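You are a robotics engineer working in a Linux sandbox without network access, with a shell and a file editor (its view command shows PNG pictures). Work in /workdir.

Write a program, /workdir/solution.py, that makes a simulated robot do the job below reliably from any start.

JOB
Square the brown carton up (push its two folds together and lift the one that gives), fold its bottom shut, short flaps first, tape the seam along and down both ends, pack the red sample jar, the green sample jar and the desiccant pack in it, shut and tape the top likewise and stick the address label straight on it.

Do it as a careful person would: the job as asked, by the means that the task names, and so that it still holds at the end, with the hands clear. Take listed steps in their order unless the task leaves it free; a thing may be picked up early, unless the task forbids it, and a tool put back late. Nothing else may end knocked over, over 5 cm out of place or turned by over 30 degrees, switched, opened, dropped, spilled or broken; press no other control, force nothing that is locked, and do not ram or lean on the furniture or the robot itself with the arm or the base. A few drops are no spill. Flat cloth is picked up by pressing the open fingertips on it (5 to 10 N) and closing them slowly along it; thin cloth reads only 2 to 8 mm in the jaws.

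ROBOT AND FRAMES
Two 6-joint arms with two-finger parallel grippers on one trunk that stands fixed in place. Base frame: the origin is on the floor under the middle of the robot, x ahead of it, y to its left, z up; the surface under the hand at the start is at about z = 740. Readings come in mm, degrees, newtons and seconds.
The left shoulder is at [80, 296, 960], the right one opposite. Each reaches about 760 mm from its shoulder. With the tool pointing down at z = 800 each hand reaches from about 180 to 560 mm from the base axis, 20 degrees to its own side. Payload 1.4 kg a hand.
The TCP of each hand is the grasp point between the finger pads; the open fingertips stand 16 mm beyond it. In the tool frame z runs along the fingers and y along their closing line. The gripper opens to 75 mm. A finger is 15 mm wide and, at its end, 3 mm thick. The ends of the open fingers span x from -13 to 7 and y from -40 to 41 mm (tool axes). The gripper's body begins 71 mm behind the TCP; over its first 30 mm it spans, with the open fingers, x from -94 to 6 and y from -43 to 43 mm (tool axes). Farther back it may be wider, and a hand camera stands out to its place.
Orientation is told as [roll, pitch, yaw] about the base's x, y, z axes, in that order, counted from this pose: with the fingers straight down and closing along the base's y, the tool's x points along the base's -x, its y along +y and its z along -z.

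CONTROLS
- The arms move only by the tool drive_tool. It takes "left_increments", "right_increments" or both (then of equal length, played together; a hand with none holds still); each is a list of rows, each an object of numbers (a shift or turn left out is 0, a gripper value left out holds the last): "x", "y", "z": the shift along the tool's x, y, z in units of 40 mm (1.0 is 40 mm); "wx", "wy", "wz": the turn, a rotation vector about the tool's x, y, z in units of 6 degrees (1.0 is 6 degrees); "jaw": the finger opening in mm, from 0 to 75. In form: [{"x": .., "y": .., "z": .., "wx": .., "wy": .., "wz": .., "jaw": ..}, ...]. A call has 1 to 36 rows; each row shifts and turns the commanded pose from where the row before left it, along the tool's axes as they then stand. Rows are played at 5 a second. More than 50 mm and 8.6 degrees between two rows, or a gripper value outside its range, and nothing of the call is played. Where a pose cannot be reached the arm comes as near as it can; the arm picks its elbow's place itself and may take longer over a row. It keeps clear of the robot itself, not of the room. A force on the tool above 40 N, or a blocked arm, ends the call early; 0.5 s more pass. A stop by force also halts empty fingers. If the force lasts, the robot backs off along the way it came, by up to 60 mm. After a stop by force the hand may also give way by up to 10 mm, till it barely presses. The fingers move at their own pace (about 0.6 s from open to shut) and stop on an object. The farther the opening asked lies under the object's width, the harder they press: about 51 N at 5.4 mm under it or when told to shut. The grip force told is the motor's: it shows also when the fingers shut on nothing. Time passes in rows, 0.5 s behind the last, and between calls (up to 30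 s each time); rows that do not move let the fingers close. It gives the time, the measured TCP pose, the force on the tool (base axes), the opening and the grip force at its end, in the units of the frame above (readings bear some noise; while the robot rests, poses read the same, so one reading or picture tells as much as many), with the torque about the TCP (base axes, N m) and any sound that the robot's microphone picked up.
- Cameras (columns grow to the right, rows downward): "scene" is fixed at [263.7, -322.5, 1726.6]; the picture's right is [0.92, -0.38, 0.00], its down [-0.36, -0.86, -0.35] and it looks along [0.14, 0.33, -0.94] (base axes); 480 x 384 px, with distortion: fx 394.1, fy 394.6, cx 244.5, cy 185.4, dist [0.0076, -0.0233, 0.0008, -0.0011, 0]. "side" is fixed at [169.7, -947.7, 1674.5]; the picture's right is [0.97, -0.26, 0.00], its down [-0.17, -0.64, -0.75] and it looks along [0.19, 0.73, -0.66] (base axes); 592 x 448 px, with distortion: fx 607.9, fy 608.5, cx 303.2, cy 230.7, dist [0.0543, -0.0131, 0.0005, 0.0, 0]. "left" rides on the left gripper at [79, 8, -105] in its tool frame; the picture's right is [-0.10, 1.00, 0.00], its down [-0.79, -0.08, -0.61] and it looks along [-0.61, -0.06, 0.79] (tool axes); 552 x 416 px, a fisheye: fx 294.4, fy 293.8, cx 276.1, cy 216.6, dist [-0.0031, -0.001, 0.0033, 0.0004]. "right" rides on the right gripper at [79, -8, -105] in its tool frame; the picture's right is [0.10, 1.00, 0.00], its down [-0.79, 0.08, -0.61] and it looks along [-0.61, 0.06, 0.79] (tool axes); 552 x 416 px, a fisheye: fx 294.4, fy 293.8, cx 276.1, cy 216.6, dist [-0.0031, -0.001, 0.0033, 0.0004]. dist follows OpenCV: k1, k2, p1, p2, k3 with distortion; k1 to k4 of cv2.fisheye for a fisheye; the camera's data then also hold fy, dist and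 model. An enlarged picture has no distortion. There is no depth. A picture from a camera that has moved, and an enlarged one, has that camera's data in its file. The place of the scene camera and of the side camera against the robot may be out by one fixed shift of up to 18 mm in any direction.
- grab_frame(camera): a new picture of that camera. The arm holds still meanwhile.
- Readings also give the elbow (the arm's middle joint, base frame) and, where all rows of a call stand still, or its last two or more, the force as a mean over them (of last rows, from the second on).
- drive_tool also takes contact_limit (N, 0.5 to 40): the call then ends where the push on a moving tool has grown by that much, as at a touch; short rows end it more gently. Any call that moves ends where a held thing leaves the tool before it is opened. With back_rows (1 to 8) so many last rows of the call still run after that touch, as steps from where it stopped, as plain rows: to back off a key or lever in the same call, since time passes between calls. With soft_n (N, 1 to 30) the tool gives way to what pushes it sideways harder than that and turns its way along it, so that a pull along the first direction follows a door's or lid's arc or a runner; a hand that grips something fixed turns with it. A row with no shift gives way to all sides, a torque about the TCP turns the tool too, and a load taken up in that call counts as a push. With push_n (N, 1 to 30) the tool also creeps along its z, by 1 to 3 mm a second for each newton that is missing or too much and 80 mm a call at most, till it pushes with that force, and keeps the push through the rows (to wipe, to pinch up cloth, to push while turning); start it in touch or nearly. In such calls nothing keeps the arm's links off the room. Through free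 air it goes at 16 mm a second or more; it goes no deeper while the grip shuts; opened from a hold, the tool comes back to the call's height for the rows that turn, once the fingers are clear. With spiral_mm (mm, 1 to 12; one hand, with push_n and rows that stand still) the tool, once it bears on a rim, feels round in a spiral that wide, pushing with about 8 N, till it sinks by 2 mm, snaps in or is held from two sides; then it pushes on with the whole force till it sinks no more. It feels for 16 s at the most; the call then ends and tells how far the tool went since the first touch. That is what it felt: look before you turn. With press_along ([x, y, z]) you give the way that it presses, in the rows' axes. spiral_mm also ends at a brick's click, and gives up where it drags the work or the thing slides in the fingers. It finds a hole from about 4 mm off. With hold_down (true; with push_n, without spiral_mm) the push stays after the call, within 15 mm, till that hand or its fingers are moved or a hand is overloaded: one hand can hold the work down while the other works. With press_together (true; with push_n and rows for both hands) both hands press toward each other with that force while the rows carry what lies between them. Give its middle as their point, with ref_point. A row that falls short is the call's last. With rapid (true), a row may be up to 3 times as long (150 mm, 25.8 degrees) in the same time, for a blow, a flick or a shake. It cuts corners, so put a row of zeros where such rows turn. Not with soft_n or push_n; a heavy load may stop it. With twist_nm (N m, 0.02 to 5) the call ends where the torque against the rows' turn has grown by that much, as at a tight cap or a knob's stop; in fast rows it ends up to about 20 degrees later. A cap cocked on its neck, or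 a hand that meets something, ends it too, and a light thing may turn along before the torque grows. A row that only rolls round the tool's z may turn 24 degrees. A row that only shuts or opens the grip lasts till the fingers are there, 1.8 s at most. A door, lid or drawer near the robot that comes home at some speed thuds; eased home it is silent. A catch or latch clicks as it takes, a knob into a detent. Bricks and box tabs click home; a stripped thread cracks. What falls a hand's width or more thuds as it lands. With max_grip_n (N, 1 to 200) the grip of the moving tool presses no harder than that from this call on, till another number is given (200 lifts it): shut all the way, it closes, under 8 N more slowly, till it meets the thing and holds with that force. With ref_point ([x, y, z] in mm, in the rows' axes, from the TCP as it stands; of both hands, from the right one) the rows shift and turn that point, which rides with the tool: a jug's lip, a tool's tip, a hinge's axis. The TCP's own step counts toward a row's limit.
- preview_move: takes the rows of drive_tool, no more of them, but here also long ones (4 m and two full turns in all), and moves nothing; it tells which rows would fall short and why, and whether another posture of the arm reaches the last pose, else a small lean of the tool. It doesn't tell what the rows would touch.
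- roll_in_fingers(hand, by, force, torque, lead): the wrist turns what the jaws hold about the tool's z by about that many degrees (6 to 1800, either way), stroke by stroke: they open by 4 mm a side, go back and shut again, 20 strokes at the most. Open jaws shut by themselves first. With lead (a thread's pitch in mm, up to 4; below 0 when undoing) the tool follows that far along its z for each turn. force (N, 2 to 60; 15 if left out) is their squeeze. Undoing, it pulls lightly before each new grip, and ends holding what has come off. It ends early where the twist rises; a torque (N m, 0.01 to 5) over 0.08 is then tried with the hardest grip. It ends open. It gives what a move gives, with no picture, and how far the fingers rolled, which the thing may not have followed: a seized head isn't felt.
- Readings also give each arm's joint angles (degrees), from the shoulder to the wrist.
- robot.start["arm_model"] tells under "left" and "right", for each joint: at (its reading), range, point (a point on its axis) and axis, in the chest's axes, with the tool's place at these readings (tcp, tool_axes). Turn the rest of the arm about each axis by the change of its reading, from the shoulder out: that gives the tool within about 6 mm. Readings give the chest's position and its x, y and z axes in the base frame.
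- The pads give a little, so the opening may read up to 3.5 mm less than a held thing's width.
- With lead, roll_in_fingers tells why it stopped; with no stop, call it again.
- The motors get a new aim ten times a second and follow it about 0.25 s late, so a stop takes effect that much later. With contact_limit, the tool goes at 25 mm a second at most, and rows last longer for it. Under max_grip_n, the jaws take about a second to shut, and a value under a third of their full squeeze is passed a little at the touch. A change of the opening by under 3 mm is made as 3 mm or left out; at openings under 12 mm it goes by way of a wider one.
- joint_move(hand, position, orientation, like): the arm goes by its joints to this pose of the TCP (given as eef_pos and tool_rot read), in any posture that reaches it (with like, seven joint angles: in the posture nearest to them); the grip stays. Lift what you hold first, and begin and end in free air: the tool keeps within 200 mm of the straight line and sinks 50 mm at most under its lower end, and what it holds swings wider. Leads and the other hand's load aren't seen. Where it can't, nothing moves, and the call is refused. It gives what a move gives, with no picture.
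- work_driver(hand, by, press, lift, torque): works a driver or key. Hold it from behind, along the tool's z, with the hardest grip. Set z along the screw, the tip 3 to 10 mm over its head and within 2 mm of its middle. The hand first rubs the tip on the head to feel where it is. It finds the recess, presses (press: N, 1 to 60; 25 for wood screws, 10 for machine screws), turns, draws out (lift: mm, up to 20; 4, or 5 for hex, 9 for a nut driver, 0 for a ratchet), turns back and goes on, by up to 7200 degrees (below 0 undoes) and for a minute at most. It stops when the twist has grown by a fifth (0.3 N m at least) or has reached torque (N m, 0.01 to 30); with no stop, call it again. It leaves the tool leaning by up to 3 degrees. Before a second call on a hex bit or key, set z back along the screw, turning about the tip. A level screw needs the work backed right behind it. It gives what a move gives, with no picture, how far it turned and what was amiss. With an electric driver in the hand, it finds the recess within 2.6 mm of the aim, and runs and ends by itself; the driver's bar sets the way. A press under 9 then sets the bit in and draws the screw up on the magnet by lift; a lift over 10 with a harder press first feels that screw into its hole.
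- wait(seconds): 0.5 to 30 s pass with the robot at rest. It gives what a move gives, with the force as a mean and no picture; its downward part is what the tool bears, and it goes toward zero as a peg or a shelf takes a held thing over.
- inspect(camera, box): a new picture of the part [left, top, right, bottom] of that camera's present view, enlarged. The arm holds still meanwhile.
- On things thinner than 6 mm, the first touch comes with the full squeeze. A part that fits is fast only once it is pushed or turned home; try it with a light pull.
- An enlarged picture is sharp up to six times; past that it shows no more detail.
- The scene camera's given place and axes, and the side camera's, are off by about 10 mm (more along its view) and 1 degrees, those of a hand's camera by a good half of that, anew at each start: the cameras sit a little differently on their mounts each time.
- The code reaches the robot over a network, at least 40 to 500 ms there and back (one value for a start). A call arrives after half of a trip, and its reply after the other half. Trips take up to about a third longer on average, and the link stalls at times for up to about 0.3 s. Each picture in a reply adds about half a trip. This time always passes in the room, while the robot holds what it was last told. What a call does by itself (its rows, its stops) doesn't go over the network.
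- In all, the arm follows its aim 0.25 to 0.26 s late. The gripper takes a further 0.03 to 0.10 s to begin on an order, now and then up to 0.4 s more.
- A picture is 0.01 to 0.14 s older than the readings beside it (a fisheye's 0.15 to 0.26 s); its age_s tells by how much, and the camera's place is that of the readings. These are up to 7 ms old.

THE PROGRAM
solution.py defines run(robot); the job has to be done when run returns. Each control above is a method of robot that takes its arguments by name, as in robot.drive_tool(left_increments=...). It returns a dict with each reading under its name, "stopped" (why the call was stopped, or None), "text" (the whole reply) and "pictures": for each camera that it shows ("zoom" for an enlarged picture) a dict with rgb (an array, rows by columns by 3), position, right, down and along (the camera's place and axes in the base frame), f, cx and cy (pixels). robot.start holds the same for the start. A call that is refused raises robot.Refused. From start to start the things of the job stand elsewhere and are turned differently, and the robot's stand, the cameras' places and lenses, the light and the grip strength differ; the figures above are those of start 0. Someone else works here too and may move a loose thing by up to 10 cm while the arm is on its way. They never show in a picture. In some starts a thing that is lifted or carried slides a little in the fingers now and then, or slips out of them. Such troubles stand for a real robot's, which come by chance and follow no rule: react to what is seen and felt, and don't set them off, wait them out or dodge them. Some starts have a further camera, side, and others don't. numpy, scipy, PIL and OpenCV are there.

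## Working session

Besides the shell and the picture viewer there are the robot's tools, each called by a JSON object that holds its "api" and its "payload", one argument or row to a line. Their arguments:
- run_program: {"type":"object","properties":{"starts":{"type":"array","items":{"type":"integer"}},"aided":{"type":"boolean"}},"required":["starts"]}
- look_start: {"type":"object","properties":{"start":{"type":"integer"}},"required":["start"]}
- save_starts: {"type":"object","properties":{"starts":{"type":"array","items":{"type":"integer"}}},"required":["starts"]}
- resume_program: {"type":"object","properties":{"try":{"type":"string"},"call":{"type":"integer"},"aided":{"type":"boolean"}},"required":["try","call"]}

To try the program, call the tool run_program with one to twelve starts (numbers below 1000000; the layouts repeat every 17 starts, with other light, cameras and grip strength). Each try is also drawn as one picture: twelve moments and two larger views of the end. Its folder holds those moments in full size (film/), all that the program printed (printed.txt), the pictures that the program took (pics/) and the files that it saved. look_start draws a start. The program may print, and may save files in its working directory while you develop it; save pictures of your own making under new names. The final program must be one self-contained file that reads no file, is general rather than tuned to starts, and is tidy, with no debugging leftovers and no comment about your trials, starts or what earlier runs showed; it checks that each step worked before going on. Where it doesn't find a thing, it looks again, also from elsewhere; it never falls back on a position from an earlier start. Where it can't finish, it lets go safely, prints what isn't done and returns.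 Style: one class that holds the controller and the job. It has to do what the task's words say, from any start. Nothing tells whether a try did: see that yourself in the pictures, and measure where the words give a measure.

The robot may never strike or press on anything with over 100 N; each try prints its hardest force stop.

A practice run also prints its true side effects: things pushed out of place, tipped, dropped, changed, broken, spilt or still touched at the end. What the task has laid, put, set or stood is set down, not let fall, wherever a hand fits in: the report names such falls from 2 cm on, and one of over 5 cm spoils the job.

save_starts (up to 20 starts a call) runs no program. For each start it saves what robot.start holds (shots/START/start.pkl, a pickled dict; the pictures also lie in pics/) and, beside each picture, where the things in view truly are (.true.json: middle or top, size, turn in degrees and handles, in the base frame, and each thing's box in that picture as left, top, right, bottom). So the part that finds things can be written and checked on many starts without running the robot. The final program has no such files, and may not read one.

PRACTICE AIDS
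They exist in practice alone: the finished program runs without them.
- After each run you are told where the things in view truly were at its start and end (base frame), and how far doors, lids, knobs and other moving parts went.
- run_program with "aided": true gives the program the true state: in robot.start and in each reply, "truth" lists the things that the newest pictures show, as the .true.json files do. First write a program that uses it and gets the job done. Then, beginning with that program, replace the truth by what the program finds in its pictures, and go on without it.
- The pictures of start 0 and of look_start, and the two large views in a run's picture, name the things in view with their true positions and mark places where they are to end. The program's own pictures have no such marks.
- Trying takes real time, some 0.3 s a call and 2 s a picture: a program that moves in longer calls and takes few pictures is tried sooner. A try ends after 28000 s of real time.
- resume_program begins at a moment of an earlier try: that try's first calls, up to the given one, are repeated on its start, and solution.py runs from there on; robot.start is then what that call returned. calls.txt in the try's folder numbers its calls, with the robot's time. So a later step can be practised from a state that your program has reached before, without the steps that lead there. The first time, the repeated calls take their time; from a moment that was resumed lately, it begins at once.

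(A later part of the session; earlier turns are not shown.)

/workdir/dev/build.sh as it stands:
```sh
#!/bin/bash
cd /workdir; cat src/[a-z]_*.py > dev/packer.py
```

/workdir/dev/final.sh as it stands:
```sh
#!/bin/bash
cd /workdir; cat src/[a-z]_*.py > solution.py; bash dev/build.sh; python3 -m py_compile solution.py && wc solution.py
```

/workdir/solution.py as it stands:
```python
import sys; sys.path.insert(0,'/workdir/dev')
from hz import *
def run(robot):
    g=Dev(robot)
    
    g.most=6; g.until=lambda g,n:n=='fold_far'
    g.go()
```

View /tmp/m2.png

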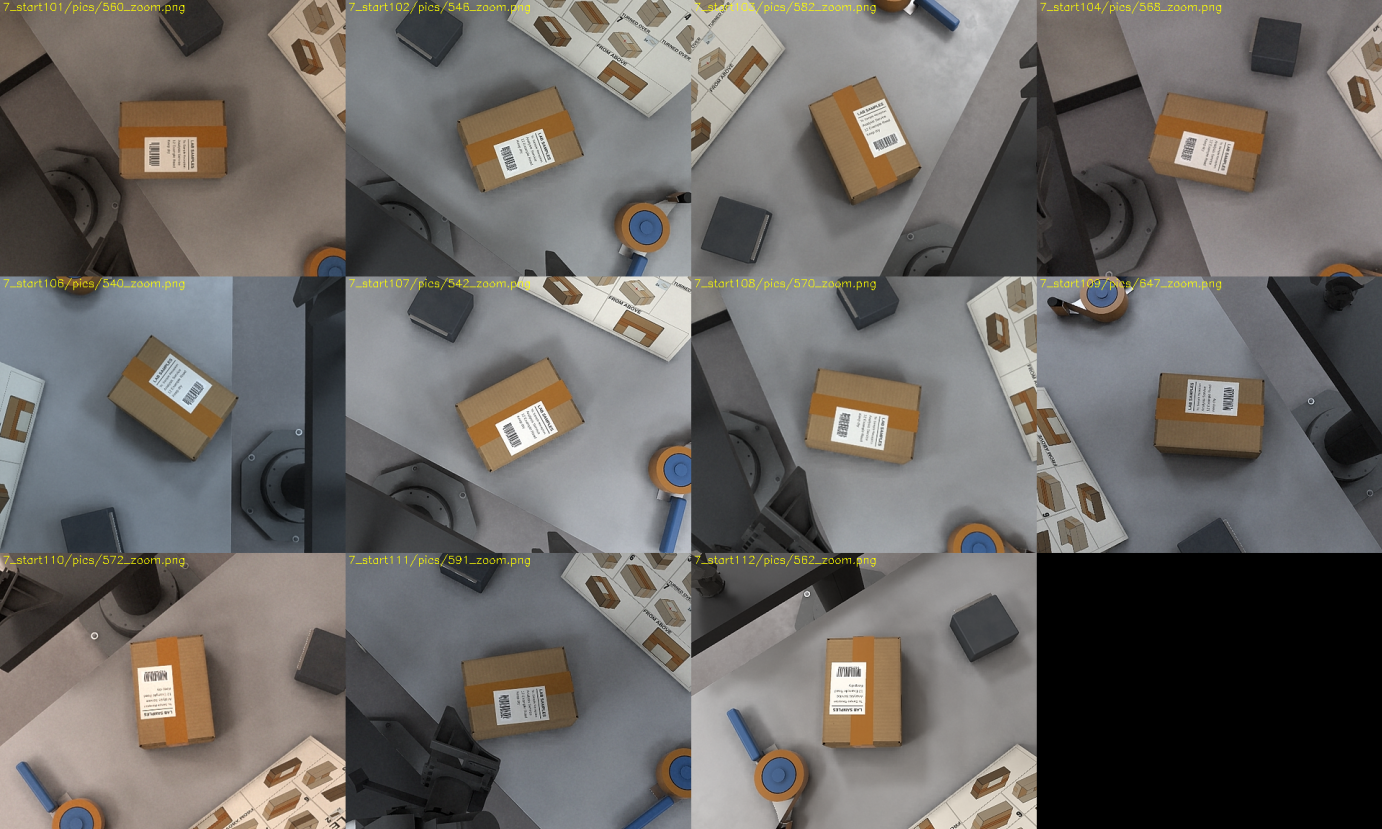

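```bash
cd /workdir && bash dev/final.sh && wc solution.py
```

```text
  1984  13263 106475 solution.py
  1984  13263 106475 solution.py
```

{"api": "run_program", "payload": {
  "starts": [115,116,117,118,119,120,121,122,123,124,125,126]
}}

```text
start 115: the program ran to its end; ended at 1367 s after 550 calls; force stops 0; side effects: none; picture: runs/110_start115/film.png
truly, at the start (base frame, mm): brown carton middle [512.0, -220.0, 742.0], turned -90.0 degrees; red sample jar middle [628.0, -69.0, 760.0], turned 99.0 degrees; brown carton inside top [467.0, -220.0, 823.0], turned -90.0 degrees; green sample jar middle [409.0, 80.0, 760.0], turned -90.0 degrees; desiccant pack middle [499.0, 64.0, 752.0], turned -16.0 degrees; address label middle [627.0, 40.0, 815.0], turned -90.0 degrees; brown carton left bottom flap middle [424.0, -185.0, 748.0], turned to 0.0 degrees (shut 90.0, open 0.0); brown carton front bottom flap middle [421.0, -220.0, 742.0], turned to 0.0 degrees (shut 90.0, open 0.0); brown carton left wall middle [512.0, -185.0, 748.0], turned to 2.0 degrees (shut 90.0, open 0.0); brown carton back bottom flap middle [421.0, -380.0, 751.0], turned to 0.0 degrees (shut 90.0, open 0.0); brown carton right bottom flap middle [424.0, -415.0, 745.0], turned to -0.0 degrees (shut 90.0, open 0.0); brown carton back wall middle [512.0, -380.0, 751.0], turned to 178.0 degrees (shut 90.0, open 0.0); brown carton left top flap middle [599.0, -185.0, 748.0], turned to 0.0 degrees (shut 90.0, open 0.0); brown carton front top flap middle [603.0, -220.0, 742.0], turned to 0.0 degrees (shut 90.0, open 0.0); brown carton right wall middle [512.0, -415.0, 745.0], turned to 2.0 degrees (shut 90.0, open 0.0); brown carton back top flap middle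 [603.0, -380.0, 751.0], turned to 0.0 degrees (shut 90.0, open 0.0)
truly, at the end (base frame, mm): brown carton middle [416.0, -301.0, 792.0], turned 147.0 degrees; red sample jar middle [526.0, -267.0, 767.0], turned -38.0 degrees; brown carton inside top [461.0, -232.0, 748.0], turned 147.0 degrees; desiccant pack middle [407.0, -196.0, 759.0], turned 142.0 degrees; address label middle [435.0, -263.0, 845.0], turned -124.0 degrees; brown carton right top flap middle [397.0, -190.0, 839.0], turned to 89.8 degrees (shut 90.0, open 0.0); brown carton front top flap middle [439.0, -267.0, 843.0], turned to 90.1 degrees (shut 90.0, open 0.0); brown carton back top flap middle [483.0, -197.0, 843.0], turned to 90.0 degrees (shut 90.0, open 0.0); brown carton right wall middle [363.0, -168.0, 792.0], turned to 89.7 degrees (shut 90.0, open 0.0)
truly, parts that move: brown carton left bottom flap turns from 90 (shut) to 0 (open) degrees: 0 at the start, 0 to 139.2 on the way, 89.7 at the end; brown carton front bottom flap turns from 90 (shut) to 0 (open) degrees: 0 at the start, -3.1 to 90.3 on the way, 90 at the end; brown carton left wall turns from 90 (shut) to 0 (open) degrees: 2 at the start, 2 to 93.9 on the way, 89.7 at the end; brown carton back bottom flap turns from 90 (shut) to 0 (open) degrees: 0 at the start, -2.2 to 90.3 on the way, 90 at the end; brown carton right bottom flap turns from 90 (shut) to 0 (open) degrees: -0 at the start, -0 to 137.3 on the way, 89.7 at the end; brown carton back wall turns from 90 (shut) to 0 (open) degrees: 178 at the start, 86.1 to 178 on the way, 90.3 at the end; brown carton left top flap turns from 90 (shut) to 0 (open) degrees: 0 at the start, 0 to 128.9 on the way, 89.8 at the end; brown carton front top flap turns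 from 90 (shut) to 0 (open) degrees: 0 at the start, -2 to 90.3 on the way, 90.1 at the end
Trouble: the carton has slipped
The carton is packed, taped and labelled.

start 116: the program ran to its end; ended at 1235 s after 512 calls; force stops 0; side effects: none; picture: runs/110_start116/film.png
truly, at the start (base frame, mm): red sample jar middle [450.0, 153.0, 760.0], turned -171.0 degrees; brown carton inside top [450.0, -33.0, 823.0], turned -93.0 degrees; green sample jar middle [495.0, 326.0, 760.0], turned -4.0 degrees; desiccant pack middle [417.0, 257.0, 752.0], turned -98.0 degrees; address label middle [673.0, 240.0, 815.0], turned -97.0 degrees; brown carton front bottom flap middle [404.0, -30.0, 742.0], turned to 0.0 degrees (shut 90.0, open 0.0); brown carton left bottom flap middle [410.0, 4.0, 748.0], turned to 0.0 degrees (shut 90.0, open 0.0); brown carton back bottom flap middle [395.0, -190.0, 751.0], turned to 0.0 degrees (shut 90.0, open 0.0); brown carton left wall middle [497.0, 0.0, 748.0], turned to 2.0 degrees (shut 90.0, open 0.0); brown carton back wall middle [487.0, -195.0, 751.0], turned to 178.0 degrees (shut 90.0, open 0.0); brown carton left top flap middle [584.0, -5.0, 748.0], turned to 0.0 degrees (shut 90.0, open 0.0); brown carton front top flap middle [586.0, -40.0, 742.0], turned to 0.0 degrees (shut 90.0, open 0.0); brown carton back top flap middle [578.0, -200.0, 751.0], turned to 0.0 degrees (shut 90.0, open 0.0); label feeder middle [698.0, 237.0, 777.0], turned -97.0 degrees
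truly, at the end (base frame, mm): brown carton middle [401.0, -207.0, 792.0], turned 145.0 degrees; red sample jar middle [509.0, -181.0, 767.0], turned 137.0 degrees; brown carton inside top [448.0, -140.0, 748.0], turned 145.0 degrees; green sample jar middle [466.0, -148.0, 765.0], turned -55.0 degrees; desiccant pack middle [398.0, -102.0, 759.0], turned -38.0 degrees; address label middle [427.0, -167.0, 845.0], turned -125.0 degrees; brown carton front top flap middle [424.0, -174.0, 843.0], turned to 90.1 degrees (shut 90.0, open 0.0); label feeder middle [698.0, 237.0, 777.0], turned -97.0 degrees; brown carton right top flap middle [385.0, -96.0, 839.0], turned to 89.8 degrees (shut 90.0, open 0.0)
truly, parts that move: brown carton front bottom flap turns from 90 (shut) to 0 (open) degrees: 0 at the start, -2.3 to 90.3 on the way, 90 at the end; brown carton left bottom flap turns from 90 (shut) to 0 (open) degrees: 0 at the start, 0 to 139.6 on the way, 89.7 at the end; brown carton back bottom flap turns from 90 (shut) to 0 (open) degrees: 0 at the start, -2.1 to 90.3 on the way, 90 at the end; brown carton left wall turns from 90 (shut) to 0 (open) degrees: 2 at the start, 2 to 100.9 on the way, 89.5 at the end; brown carton back wall turns from 90 (shut) to 0 (open) degrees: 178 at the start, 79.1 to 178 on the way, 90.5 at the end; brown carton left top flap turns from 90 (shut) to 0 (open) degrees: 0 at the start, 0 to 128.8 on the way, 89.8 at the end; brown carton front top flap turns from 90 (shut) to 0 (open) degrees: 0 at the start, -0.1 to 90.3 on the way, 90.1 at the end; brown carton back top flap turns from 90 (shut) to 0 (open) degrees: 0 at the start, 0 to 90.3 on the way, 90.1 at the end
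The carton is packed, taped and labelled.

start 117: the program ran to its end; ended at 1505 s after 583 calls; force stops 0; side effects: none; picture: runs/110_start117/film.png
truly, at the start (base frame, mm): brown carton middle [415.0, -103.0, 742.0], turned -56.0 degrees; red sample jar middle [335.0, 162.0, 760.0], turned -137.0 degrees; brown carton inside top [378.0, -128.0, 823.0], turned -56.0 degrees; green sample jar middle [440.0, 202.0, 760.0], turned -28.0 degrees; desiccant pack middle [476.0, 100.0, 752.0], turned 27.0 degrees; address label middle [538.0, 218.0, 815.0], turned -91.0 degrees; brown carton left bottom flap middle [323.0, -122.0, 748.0], turned to 0.0 degrees (shut 90.0, open 0.0); brown carton front bottom flap middle [339.0, -154.0, 742.0], turned to 0.0 degrees (shut 90.0, open 0.0); brown carton left wall middle [395.0, -74.0, 748.0], turned to 2.0 degrees (shut 90.0, open 0.0); brown carton left top flap middle [468.0, -25.0, 748.0], turned to 0.0 degrees (shut 90.0, open 0.0); brown carton front top flap middle [491.0, -53.0, 742.0], turned to 0.0 degrees (shut 90.0, open 0.0); brown carton back bottom flap middle [427.0, -287.0, 751.0], turned to 0.0 degrees (shut 90.0, open 0.0); brown carton back wall middle [503.0, -236.0, 751.0], turned to 178.0 degrees (shut 90.0, open 0.0); brown carton right bottom flap middle [450.0, -314.0, 745.0], turned to -0.0 degrees (shut 90.0, open 0.0); brown carton back top flap middle [579.0, -186.0, 751.0], turned to 0.0 degrees (shut 90.0, open 0.0); label feeder middle [564.0, 218.0, 777.0], turned -91.0 degrees
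truly, at the end (base frame, mm): brown carton middle [400.0, -207.0, 792.0], turned 145.0 degrees; red sample jar middle [506.0, -185.0, 767.0], turned 158.0 degrees; brown carton inside top [447.0, -141.0, 748.0], turned 145.0 degrees; green sample jar middle [459.0, -149.0, 765.0], turned -147.0 degrees; desiccant pack middle [399.0, -104.0, 759.0], turned -40.0 degrees; address label middle [422.0, -167.0, 845.0], turned -126.0 degrees; label feeder middle [563.0, 218.0, 777.0], turned -91.0 degrees; brown carton front top flap middle [423.0, -174.0, 843.0], turned to 90.1 degrees (shut 90.0, open 0.0); brown carton right top flap middle [385.0, -96.0, 839.0], turned to 89.8 degrees (shut 90.0, open 0.0); brown carton back top flap middle [470.0, -107.0, 843.0], turned to 90.1 degrees (shut 90.0, open 0.0)
truly, parts that move: brown carton left bottom flap turns from 90 (shut) to 0 (open) degrees: 0 at the start, 0 to 139 on the way, 89.7 at the end; brown carton front bottom flap turns from 90 (shut) to 0 (open) degrees: 0 at the start, -2.5 to 90.3 on the way, 90 at the end; brown carton left wall turns from 90 (shut) to 0 (open) degrees: 2 at the start, 2 to 95.1 on the way, 89.7 at the end; brown carton left top flap turns from 90 (shut) to 0 (open) degrees: 0 at the start, 0 to 128.9 on the way, 89.8 at the end; brown carton front top flap turns from 90 (shut) to 0 (open) degrees: 0 at the start, -0.5 to 90.3 on the way, 90.1 at the end; brown carton back bottom flap turns from 90 (shut) to 0 (open) degrees: 0 at the start, -2.2 to 90.3 on the way, 90 at the end; brown carton back wall turns from 90 (shut) to 0 (open) degrees: 178 at the start, 84.9 to 178 on the way, 90.3 at the end; brown carton right bottom flap turns from 90 (shut) to 0 (open) degrees: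 -0 at the start, -0 to 137.1 on the way, 89.7 at the end
Trouble: the pack has been moved
Trouble: the pack is not in the fingers
The carton is packed, taped and labelled.

start 118: the program ran to its end; ended at 1226 s after 505 calls; force stops 0; side effects: none; picture: runs/110_start118/film.png
truly, at the start (base frame, mm): brown carton middle [512.0, -170.0, 742.0], turned -90.0 degrees; red sample jar middle [367.0, 44.0, 760.0], turned -23.0 degrees; brown carton inside top [467.0, -170.0, 823.0], turned -90.0 degrees; green sample jar middle [420.0, 181.0, 760.0], turned -123.0 degrees; desiccant pack middle [524.0, 170.0, 752.0], turned 40.0 degrees; address label middle [627.0, 90.0, 815.0], turned -90.0 degrees; brown carton left bottom flap middle [425.0, -135.0, 748.0], turned to 0.0 degrees (shut 90.0, open 0.0); brown carton front bottom flap middle [421.0, -170.0, 742.0], turned to 0.0 degrees (shut 90.0, open 0.0); brown carton back bottom flap middle [421.0, -330.0, 751.0], turned to 0.0 degrees (shut 90.0, open 0.0); brown carton left wall middle [512.0, -135.0, 748.0], turned to 2.0 degrees (shut 90.0, open 0.0); brown carton right bottom flap middle [424.0, -365.0, 745.0], turned to -0.0 degrees (shut 90.0, open 0.0); brown carton back wall middle [512.0, -330.0, 751.0], turned to 178.0 degrees (shut 90.0, open 0.0); brown carton right wall middle [512.0, -365.0, 745.0], turned to 2.0 degrees (shut 90.0, open 0.0); brown carton left top flap middle [599.0, -135.0, 748.0], turned to 0.0 degrees (shut 90.0, open 0.0); brown carton front top flap middle [603.0, -170.0, 742.0], turned to 0.0 degrees (shut 90.0, open 0.0); brown carton back top flap middle [603.0, -330.0, 751.0], turned to 0.0 degrees (shut 90.0, open 0.0)
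truly, at the end (base frame, mm): brown carton middle [401.0, -201.0, 792.0], turned 147.0 degrees; red sample jar middle [509.0, -164.0, 767.0], turned -162.0 degrees; brown carton inside top [445.0, -132.0, 748.0], turned 147.0 degrees; green sample jar middle [464.0, -137.0, 765.0], turned -166.0 degrees; desiccant pack middle [392.0, -97.0, 759.0], turned 143.0 degrees; address label middle [424.0, -165.0, 845.0], turned -124.0 degrees; brown carton front top flap middle [423.0, -167.0, 843.0], turned to 90.1 degrees (shut 90.0, open 0.0); brown carton right top flap middle [381.0, -91.0, 839.0], turned to 89.9 degrees (shut 90.0, open 0.0); brown carton back top flap middle [467.0, -97.0, 843.0], turned to 90.0 degrees (shut 90.0, open 0.0); brown carton left top flap middle [509.0, -173.0, 839.0], turned to 89.9 degrees (shut 90.0, open 0.0)
truly, parts that move: brown carton left bottom flap turns from 90 (shut) to 0 (open) degrees: 0 at the start, 0 to 137.4 on the way, 89.7 at the end; brown carton front bottom flap turns from 90 (shut) to 0 (open) degrees: 0 at the start, -2.3 to 90.3 on the way, 90 at the end; brown carton back bottom flap turns from 90 (shut) to 0 (open) degrees: 0 at the start, -2.1 to 90.3 on the way, 90 at the end; brown carton left wall turns from 90 (shut) to 0 (open) degrees: 2 at the start, 2 to 103 on the way, 89.8 at the end; brown carton right bottom flap turns from 90 (shut) to 0 (open) degrees: -0 at the start, -0 to 136.3 on the way, 89.7 at the end; brown carton back wall turns from 90 (shut) to 0 (open) degrees: 178 at the start, 77 to 178 on the way, 90.2 at the end; brown carton right wall turns from 90 (shut) to 0 (open) degrees: 2 at the start, 2 to 103 on the way, 89.8 at the end; brown carton left top flap turns from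 90 (shut) to 0 (open) degrees: 0 at the start, 0 to 128.9 on the way, 89.9 at the end
Trouble: stopped in row 23 (left hand): the arm was blocked (hand on something outside); the commanded pose is now the measured one
The carton is packed, taped and labelled.

start 119: the program ran to its end; ended at 1291 s after 514 calls; force stops 0; side effects: none; picture: runs/110_start119/film.png
truly, at the start (base frame, mm): brown carton middle [412.0, -70.0, 742.0], turned -90.0 degrees; red sample jar middle [300.0, 237.0, 760.0], turned 121.0 degrees; brown carton inside top [367.0, -70.0, 823.0], turned -90.0 degrees; green sample jar middle [424.0, 189.0, 760.0], turned -6.0 degrees; desiccant pack middle [430.0, 304.0, 752.0], turned -174.0 degrees; address label middle [527.0, 190.0, 815.0], turned -90.0 degrees; brown carton front bottom flap middle [321.0, -70.0, 742.0], turned to 0.0 degrees (shut 90.0, open 0.0); brown carton left bottom flap middle [325.0, -35.0, 748.0], turned to 0.0 degrees (shut 90.0, open 0.0); brown carton left wall middle [412.0, -35.0, 748.0], turned to 2.0 degrees (shut 90.0, open 0.0); brown carton back bottom flap middle [321.0, -230.0, 751.0], turned to 0.0 degrees (shut 90.0, open 0.0); brown carton back wall middle [412.0, -230.0, 751.0], turned to 178.0 degrees (shut 90.0, open 0.0); brown carton left top flap middle [499.0, -35.0, 748.0], turned to 0.0 degrees (shut 90.0, open 0.0); brown carton front top flap middle [503.0, -70.0, 742.0], turned to 0.0 degrees (shut 90.0, open 0.0); brown carton back top flap middle [503.0, -230.0, 751.0], turned to 0.0 degrees (shut 90.0, open 0.0); label feeder middle [553.0, 190.0, 777.0], turned -90.0 degrees; blue tape gun middle [436.0, -486.0, 769.0], turned 10.0 degrees
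truly, at the end (base frame, mm): brown carton middle [415.0, -200.0, 792.0], turned 147.0 degrees; red sample jar middle [525.0, -167.0, 767.0], turned 27.0 degrees; brown carton inside top [460.0, -131.0, 748.0], turned 147.0 degrees; green sample jar middle [477.0, -139.0, 765.0], turned -126.0 degrees; desiccant pack middle [408.0, -100.0, 759.0], turned 143.0 degrees; address label middle [446.0, -156.0, 845.0], turned -123.0 degrees; label feeder middle [553.0, 190.0, 777.0], turned -90.0 degrees; brown carton front top flap middle [437.0, -165.0, 843.0], turned to 90.2 degrees (shut 90.0, open 0.0); brown carton right top flap middle [395.0, -89.0, 839.0], turned to 89.9 degrees (shut 90.0, open 0.0); brown carton back top flap middle [481.0, -96.0, 843.0], turned to 90.1 degrees (shut 90.0, open 0.0); brown carton left top flap middle [523.0, -172.0, 839.0], turned to 89.9 degrees (shut 90.0, open 0.0); brown carton right wall middle [361.0, -67.0, 792.0], turned to 89.7 degrees (shut 90.0, open 0.0)
truly, parts that move: brown carton front bottom flap turns from 90 (shut) to 0 (open) degrees: 0 at the start, -2.6 to 90.3 on the way, 90 at the end; brown carton left bottom flap turns from 90 (shut) to 0 (open) degrees: 0 at the start, 0 to 138.4 on the way, 89.7 at the end; brown carton left wall turns from 90 (shut) to 0 (open) degrees: 2 at the start, 2 to 96.2 on the way, 89.7 at the end; brown carton back bottom flap turns from 90 (shut) to 0 (open) degrees: 0 at the start, -2.3 to 90.3 on the way, 90 at the end; brown carton back wall turns from 90 (shut) to 0 (open) degrees: 178 at the start, 83.8 to 178 on the way, 90.3 at the end; brown carton left top flap turns from 90 (shut) to 0 (open) degrees: 0 at the start, 0 to 128.9 on the way, 89.9 at the end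; brown carton front top flap turns from 90 (shut) to 0 (open) degrees: 0 at the start, -1 to 90.3 on the way, 90.2 at the end; brown carton back top flap turns from 90 (shut) to 0 (open) degrees: 0 at the start, 0 to 90.3 on the way, 90.1 at the end
Trouble: the pack is not in the fingers
The carton is packed, taped and labelled.

start 120: the program ran to its end; ended at 1246 s after 524 calls; force stops 0; side effects: none; picture: runs/110_start120/film.png
truly, at the start (base frame, mm): brown carton middle [518.0, -119.0, 742.0], turned -89.0 degrees; red sample jar middle [323.0, -84.0, 760.0], turned 158.0 degrees; brown carton inside top [473.0, -120.0, 823.0], turned -89.0 degrees; green sample jar middle [394.0, 214.0, 760.0], turned -178.0 degrees; desiccant pack middle [395.0, 102.0, 752.0], turned -1.0 degrees; address label middle [571.0, 132.0, 815.0], turned -79.0 degrees; brown carton front bottom flap middle [426.0, -120.0, 742.0], turned to 0.0 degrees (shut 90.0, open 0.0); brown carton back bottom flap middle [428.0, -280.0, 751.0], turned to 0.0 degrees (shut 90.0, open 0.0); brown carton left bottom flap middle [430.0, -85.0, 748.0], turned to 0.0 degrees (shut 90.0, open 0.0); brown carton back wall middle [519.0, -279.0, 751.0], turned to 178.0 degrees (shut 90.0, open 0.0); brown carton left wall middle [517.0, -84.0, 748.0], turned to 2.0 degrees (shut 90.0, open 0.0); brown carton front top flap middle [609.0, -118.0, 742.0], turned to 0.0 degrees (shut 90.0, open 0.0); brown carton back top flap middle [611.0, -278.0, 751.0], turned to 0.0 degrees (shut 90.0, open 0.0); brown carton left top flap middle [605.0, -83.0, 748.0], turned to 0.0 degrees (shut 90.0, open 0.0)
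truly, at the end (base frame, mm): brown carton middle [397.0, -235.0, 792.0], turned 144.0 degrees; red sample jar middle [510.0, -207.0, 767.0], turned 75.0 degrees; brown carton inside top [445.0, -169.0, 748.0], turned 144.0 degrees; green sample jar middle [466.0, -175.0, 765.0], turned 136.0 degrees; desiccant pack middle [398.0, -129.0, 759.0], turned 140.0 degrees; address label middle [427.0, -195.0, 845.0], turned -125.0 degrees; label feeder middle [597.0, 137.0, 777.0], turned -79.0 degrees; brown carton front top flap middle [421.0, -202.0, 843.0], turned to 90.2 degrees (shut 90.0, open 0.0); brown carton right top flap middle [384.0, -124.0, 839.0], turned to 89.9 degrees (shut 90.0, open 0.0)
truly, parts that move: brown carton front bottom flap turns from 90 (shut) to 0 (open) degrees: 0 at the start, -2.5 to 90.3 on the way, 90 at the end; brown carton back bottom flap turns from 90 (shut) to 0 (open) degrees: 0 at the start, -2.2 to 90.3 on the way, 90 at the end; brown carton left bottom flap turns from 90 (shut) to 0 (open) degrees: 0 at the start, 0 to 138.8 on the way, 89.7 at the end; brown carton back wall turns from 90 (shut) to 0 (open) degrees: 178 at the start, 79.8 to 178 on the way, 90.2 at the end; brown carton left wall turns from 90 (shut) to 0 (open) degrees: 2 at the start, 2 to 100.2 on the way, 89.8 at the end; brown carton front top flap turns from 90 (shut) to 0 (open) degrees: 0 at the start, -3.4 to 90.3 on the way, 90.2 at the end; brown carton back top flap turns from 90 (shut) to 0 (open) degrees: 0 at the start, -0.1 to 90.3 on the way, 90.1 at the end; brown carton left top flap turns from 90 (shut) to 0 (open) degrees: 0 at the start, 0 to 128.9 on the way, 89.9 at the end
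The carton is packed, taped and labelled.

start 121: the program ran to its end; ended at 1476 s after 561 calls; force stops 0; side effects: none; picture: runs/110_start121/film.png
truly, at the start (base frame, mm): brown carton middle [500.0, -211.0, 742.0], turned -73.0 degrees; red sample jar middle [569.0, 140.0, 760.0], turned 179.0 degrees; brown carton inside top [458.0, -224.0, 823.0], turned -73.0 degrees; green sample jar middle [451.0, 72.0, 760.0], turned 68.0 degrees; desiccant pack middle [564.0, 8.0, 752.0], turned 129.0 degrees; address label middle [703.0, 62.0, 815.0], turned -123.0 degrees; brown carton left bottom flap middle [407.0, -203.0, 748.0], turned to 0.0 degrees (shut 90.0, open 0.0); brown carton front bottom flap middle [413.0, -238.0, 742.0], turned to 0.0 degrees (shut 90.0, open 0.0); brown carton left wall middle [490.0, -178.0, 748.0], turned to 2.0 degrees (shut 90.0, open 0.0); brown carton back bottom flap middle [459.0, -391.0, 751.0], turned to 0.0 degrees (shut 90.0, open 0.0); brown carton right bottom flap middle [473.0, -423.0, 745.0], turned to -0.0 degrees (shut 90.0, open 0.0); brown carton back wall middle [547.0, -365.0, 751.0], turned to 178.0 degrees (shut 90.0, open 0.0); brown carton left top flap middle [574.0, -153.0, 748.0], turned to 0.0 degrees (shut 90.0, open 0.0); brown carton front top flap middle [588.0, -185.0, 742.0], turned to 0.0 degrees (shut 90.0, open 0.0); brown carton right wall middle [557.0, -398.0, 745.0], turned to 2.0 degrees (shut 90.0, open 0.0); brown carton back top flap middle [634.0, -338.0, 751.0], turned to 0.0 degrees (shut 90.0, open 0.0)
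truly, at the end (base frame, mm): brown carton middle [433.0, -216.0, 792.0], turned 146.0 degrees; red sample jar middle [542.0, -187.0, 767.0], turned 157.0 degrees; brown carton inside top [479.0, -149.0, 748.0], turned 146.0 degrees; green sample jar middle [498.0, -158.0, 766.0], turned 39.0 degrees; desiccant pack middle [424.0, -111.0, 759.0], turned -39.0 degrees; address label middle [458.0, -181.0, 845.0], turned -125.0 degrees; brown carton front top flap middle [456.0, -183.0, 843.0], turned to 90.2 degrees (shut 90.0, open 0.0); brown carton right top flap middle [416.0, -106.0, 839.0], turned to 89.9 degrees (shut 90.0, open 0.0)
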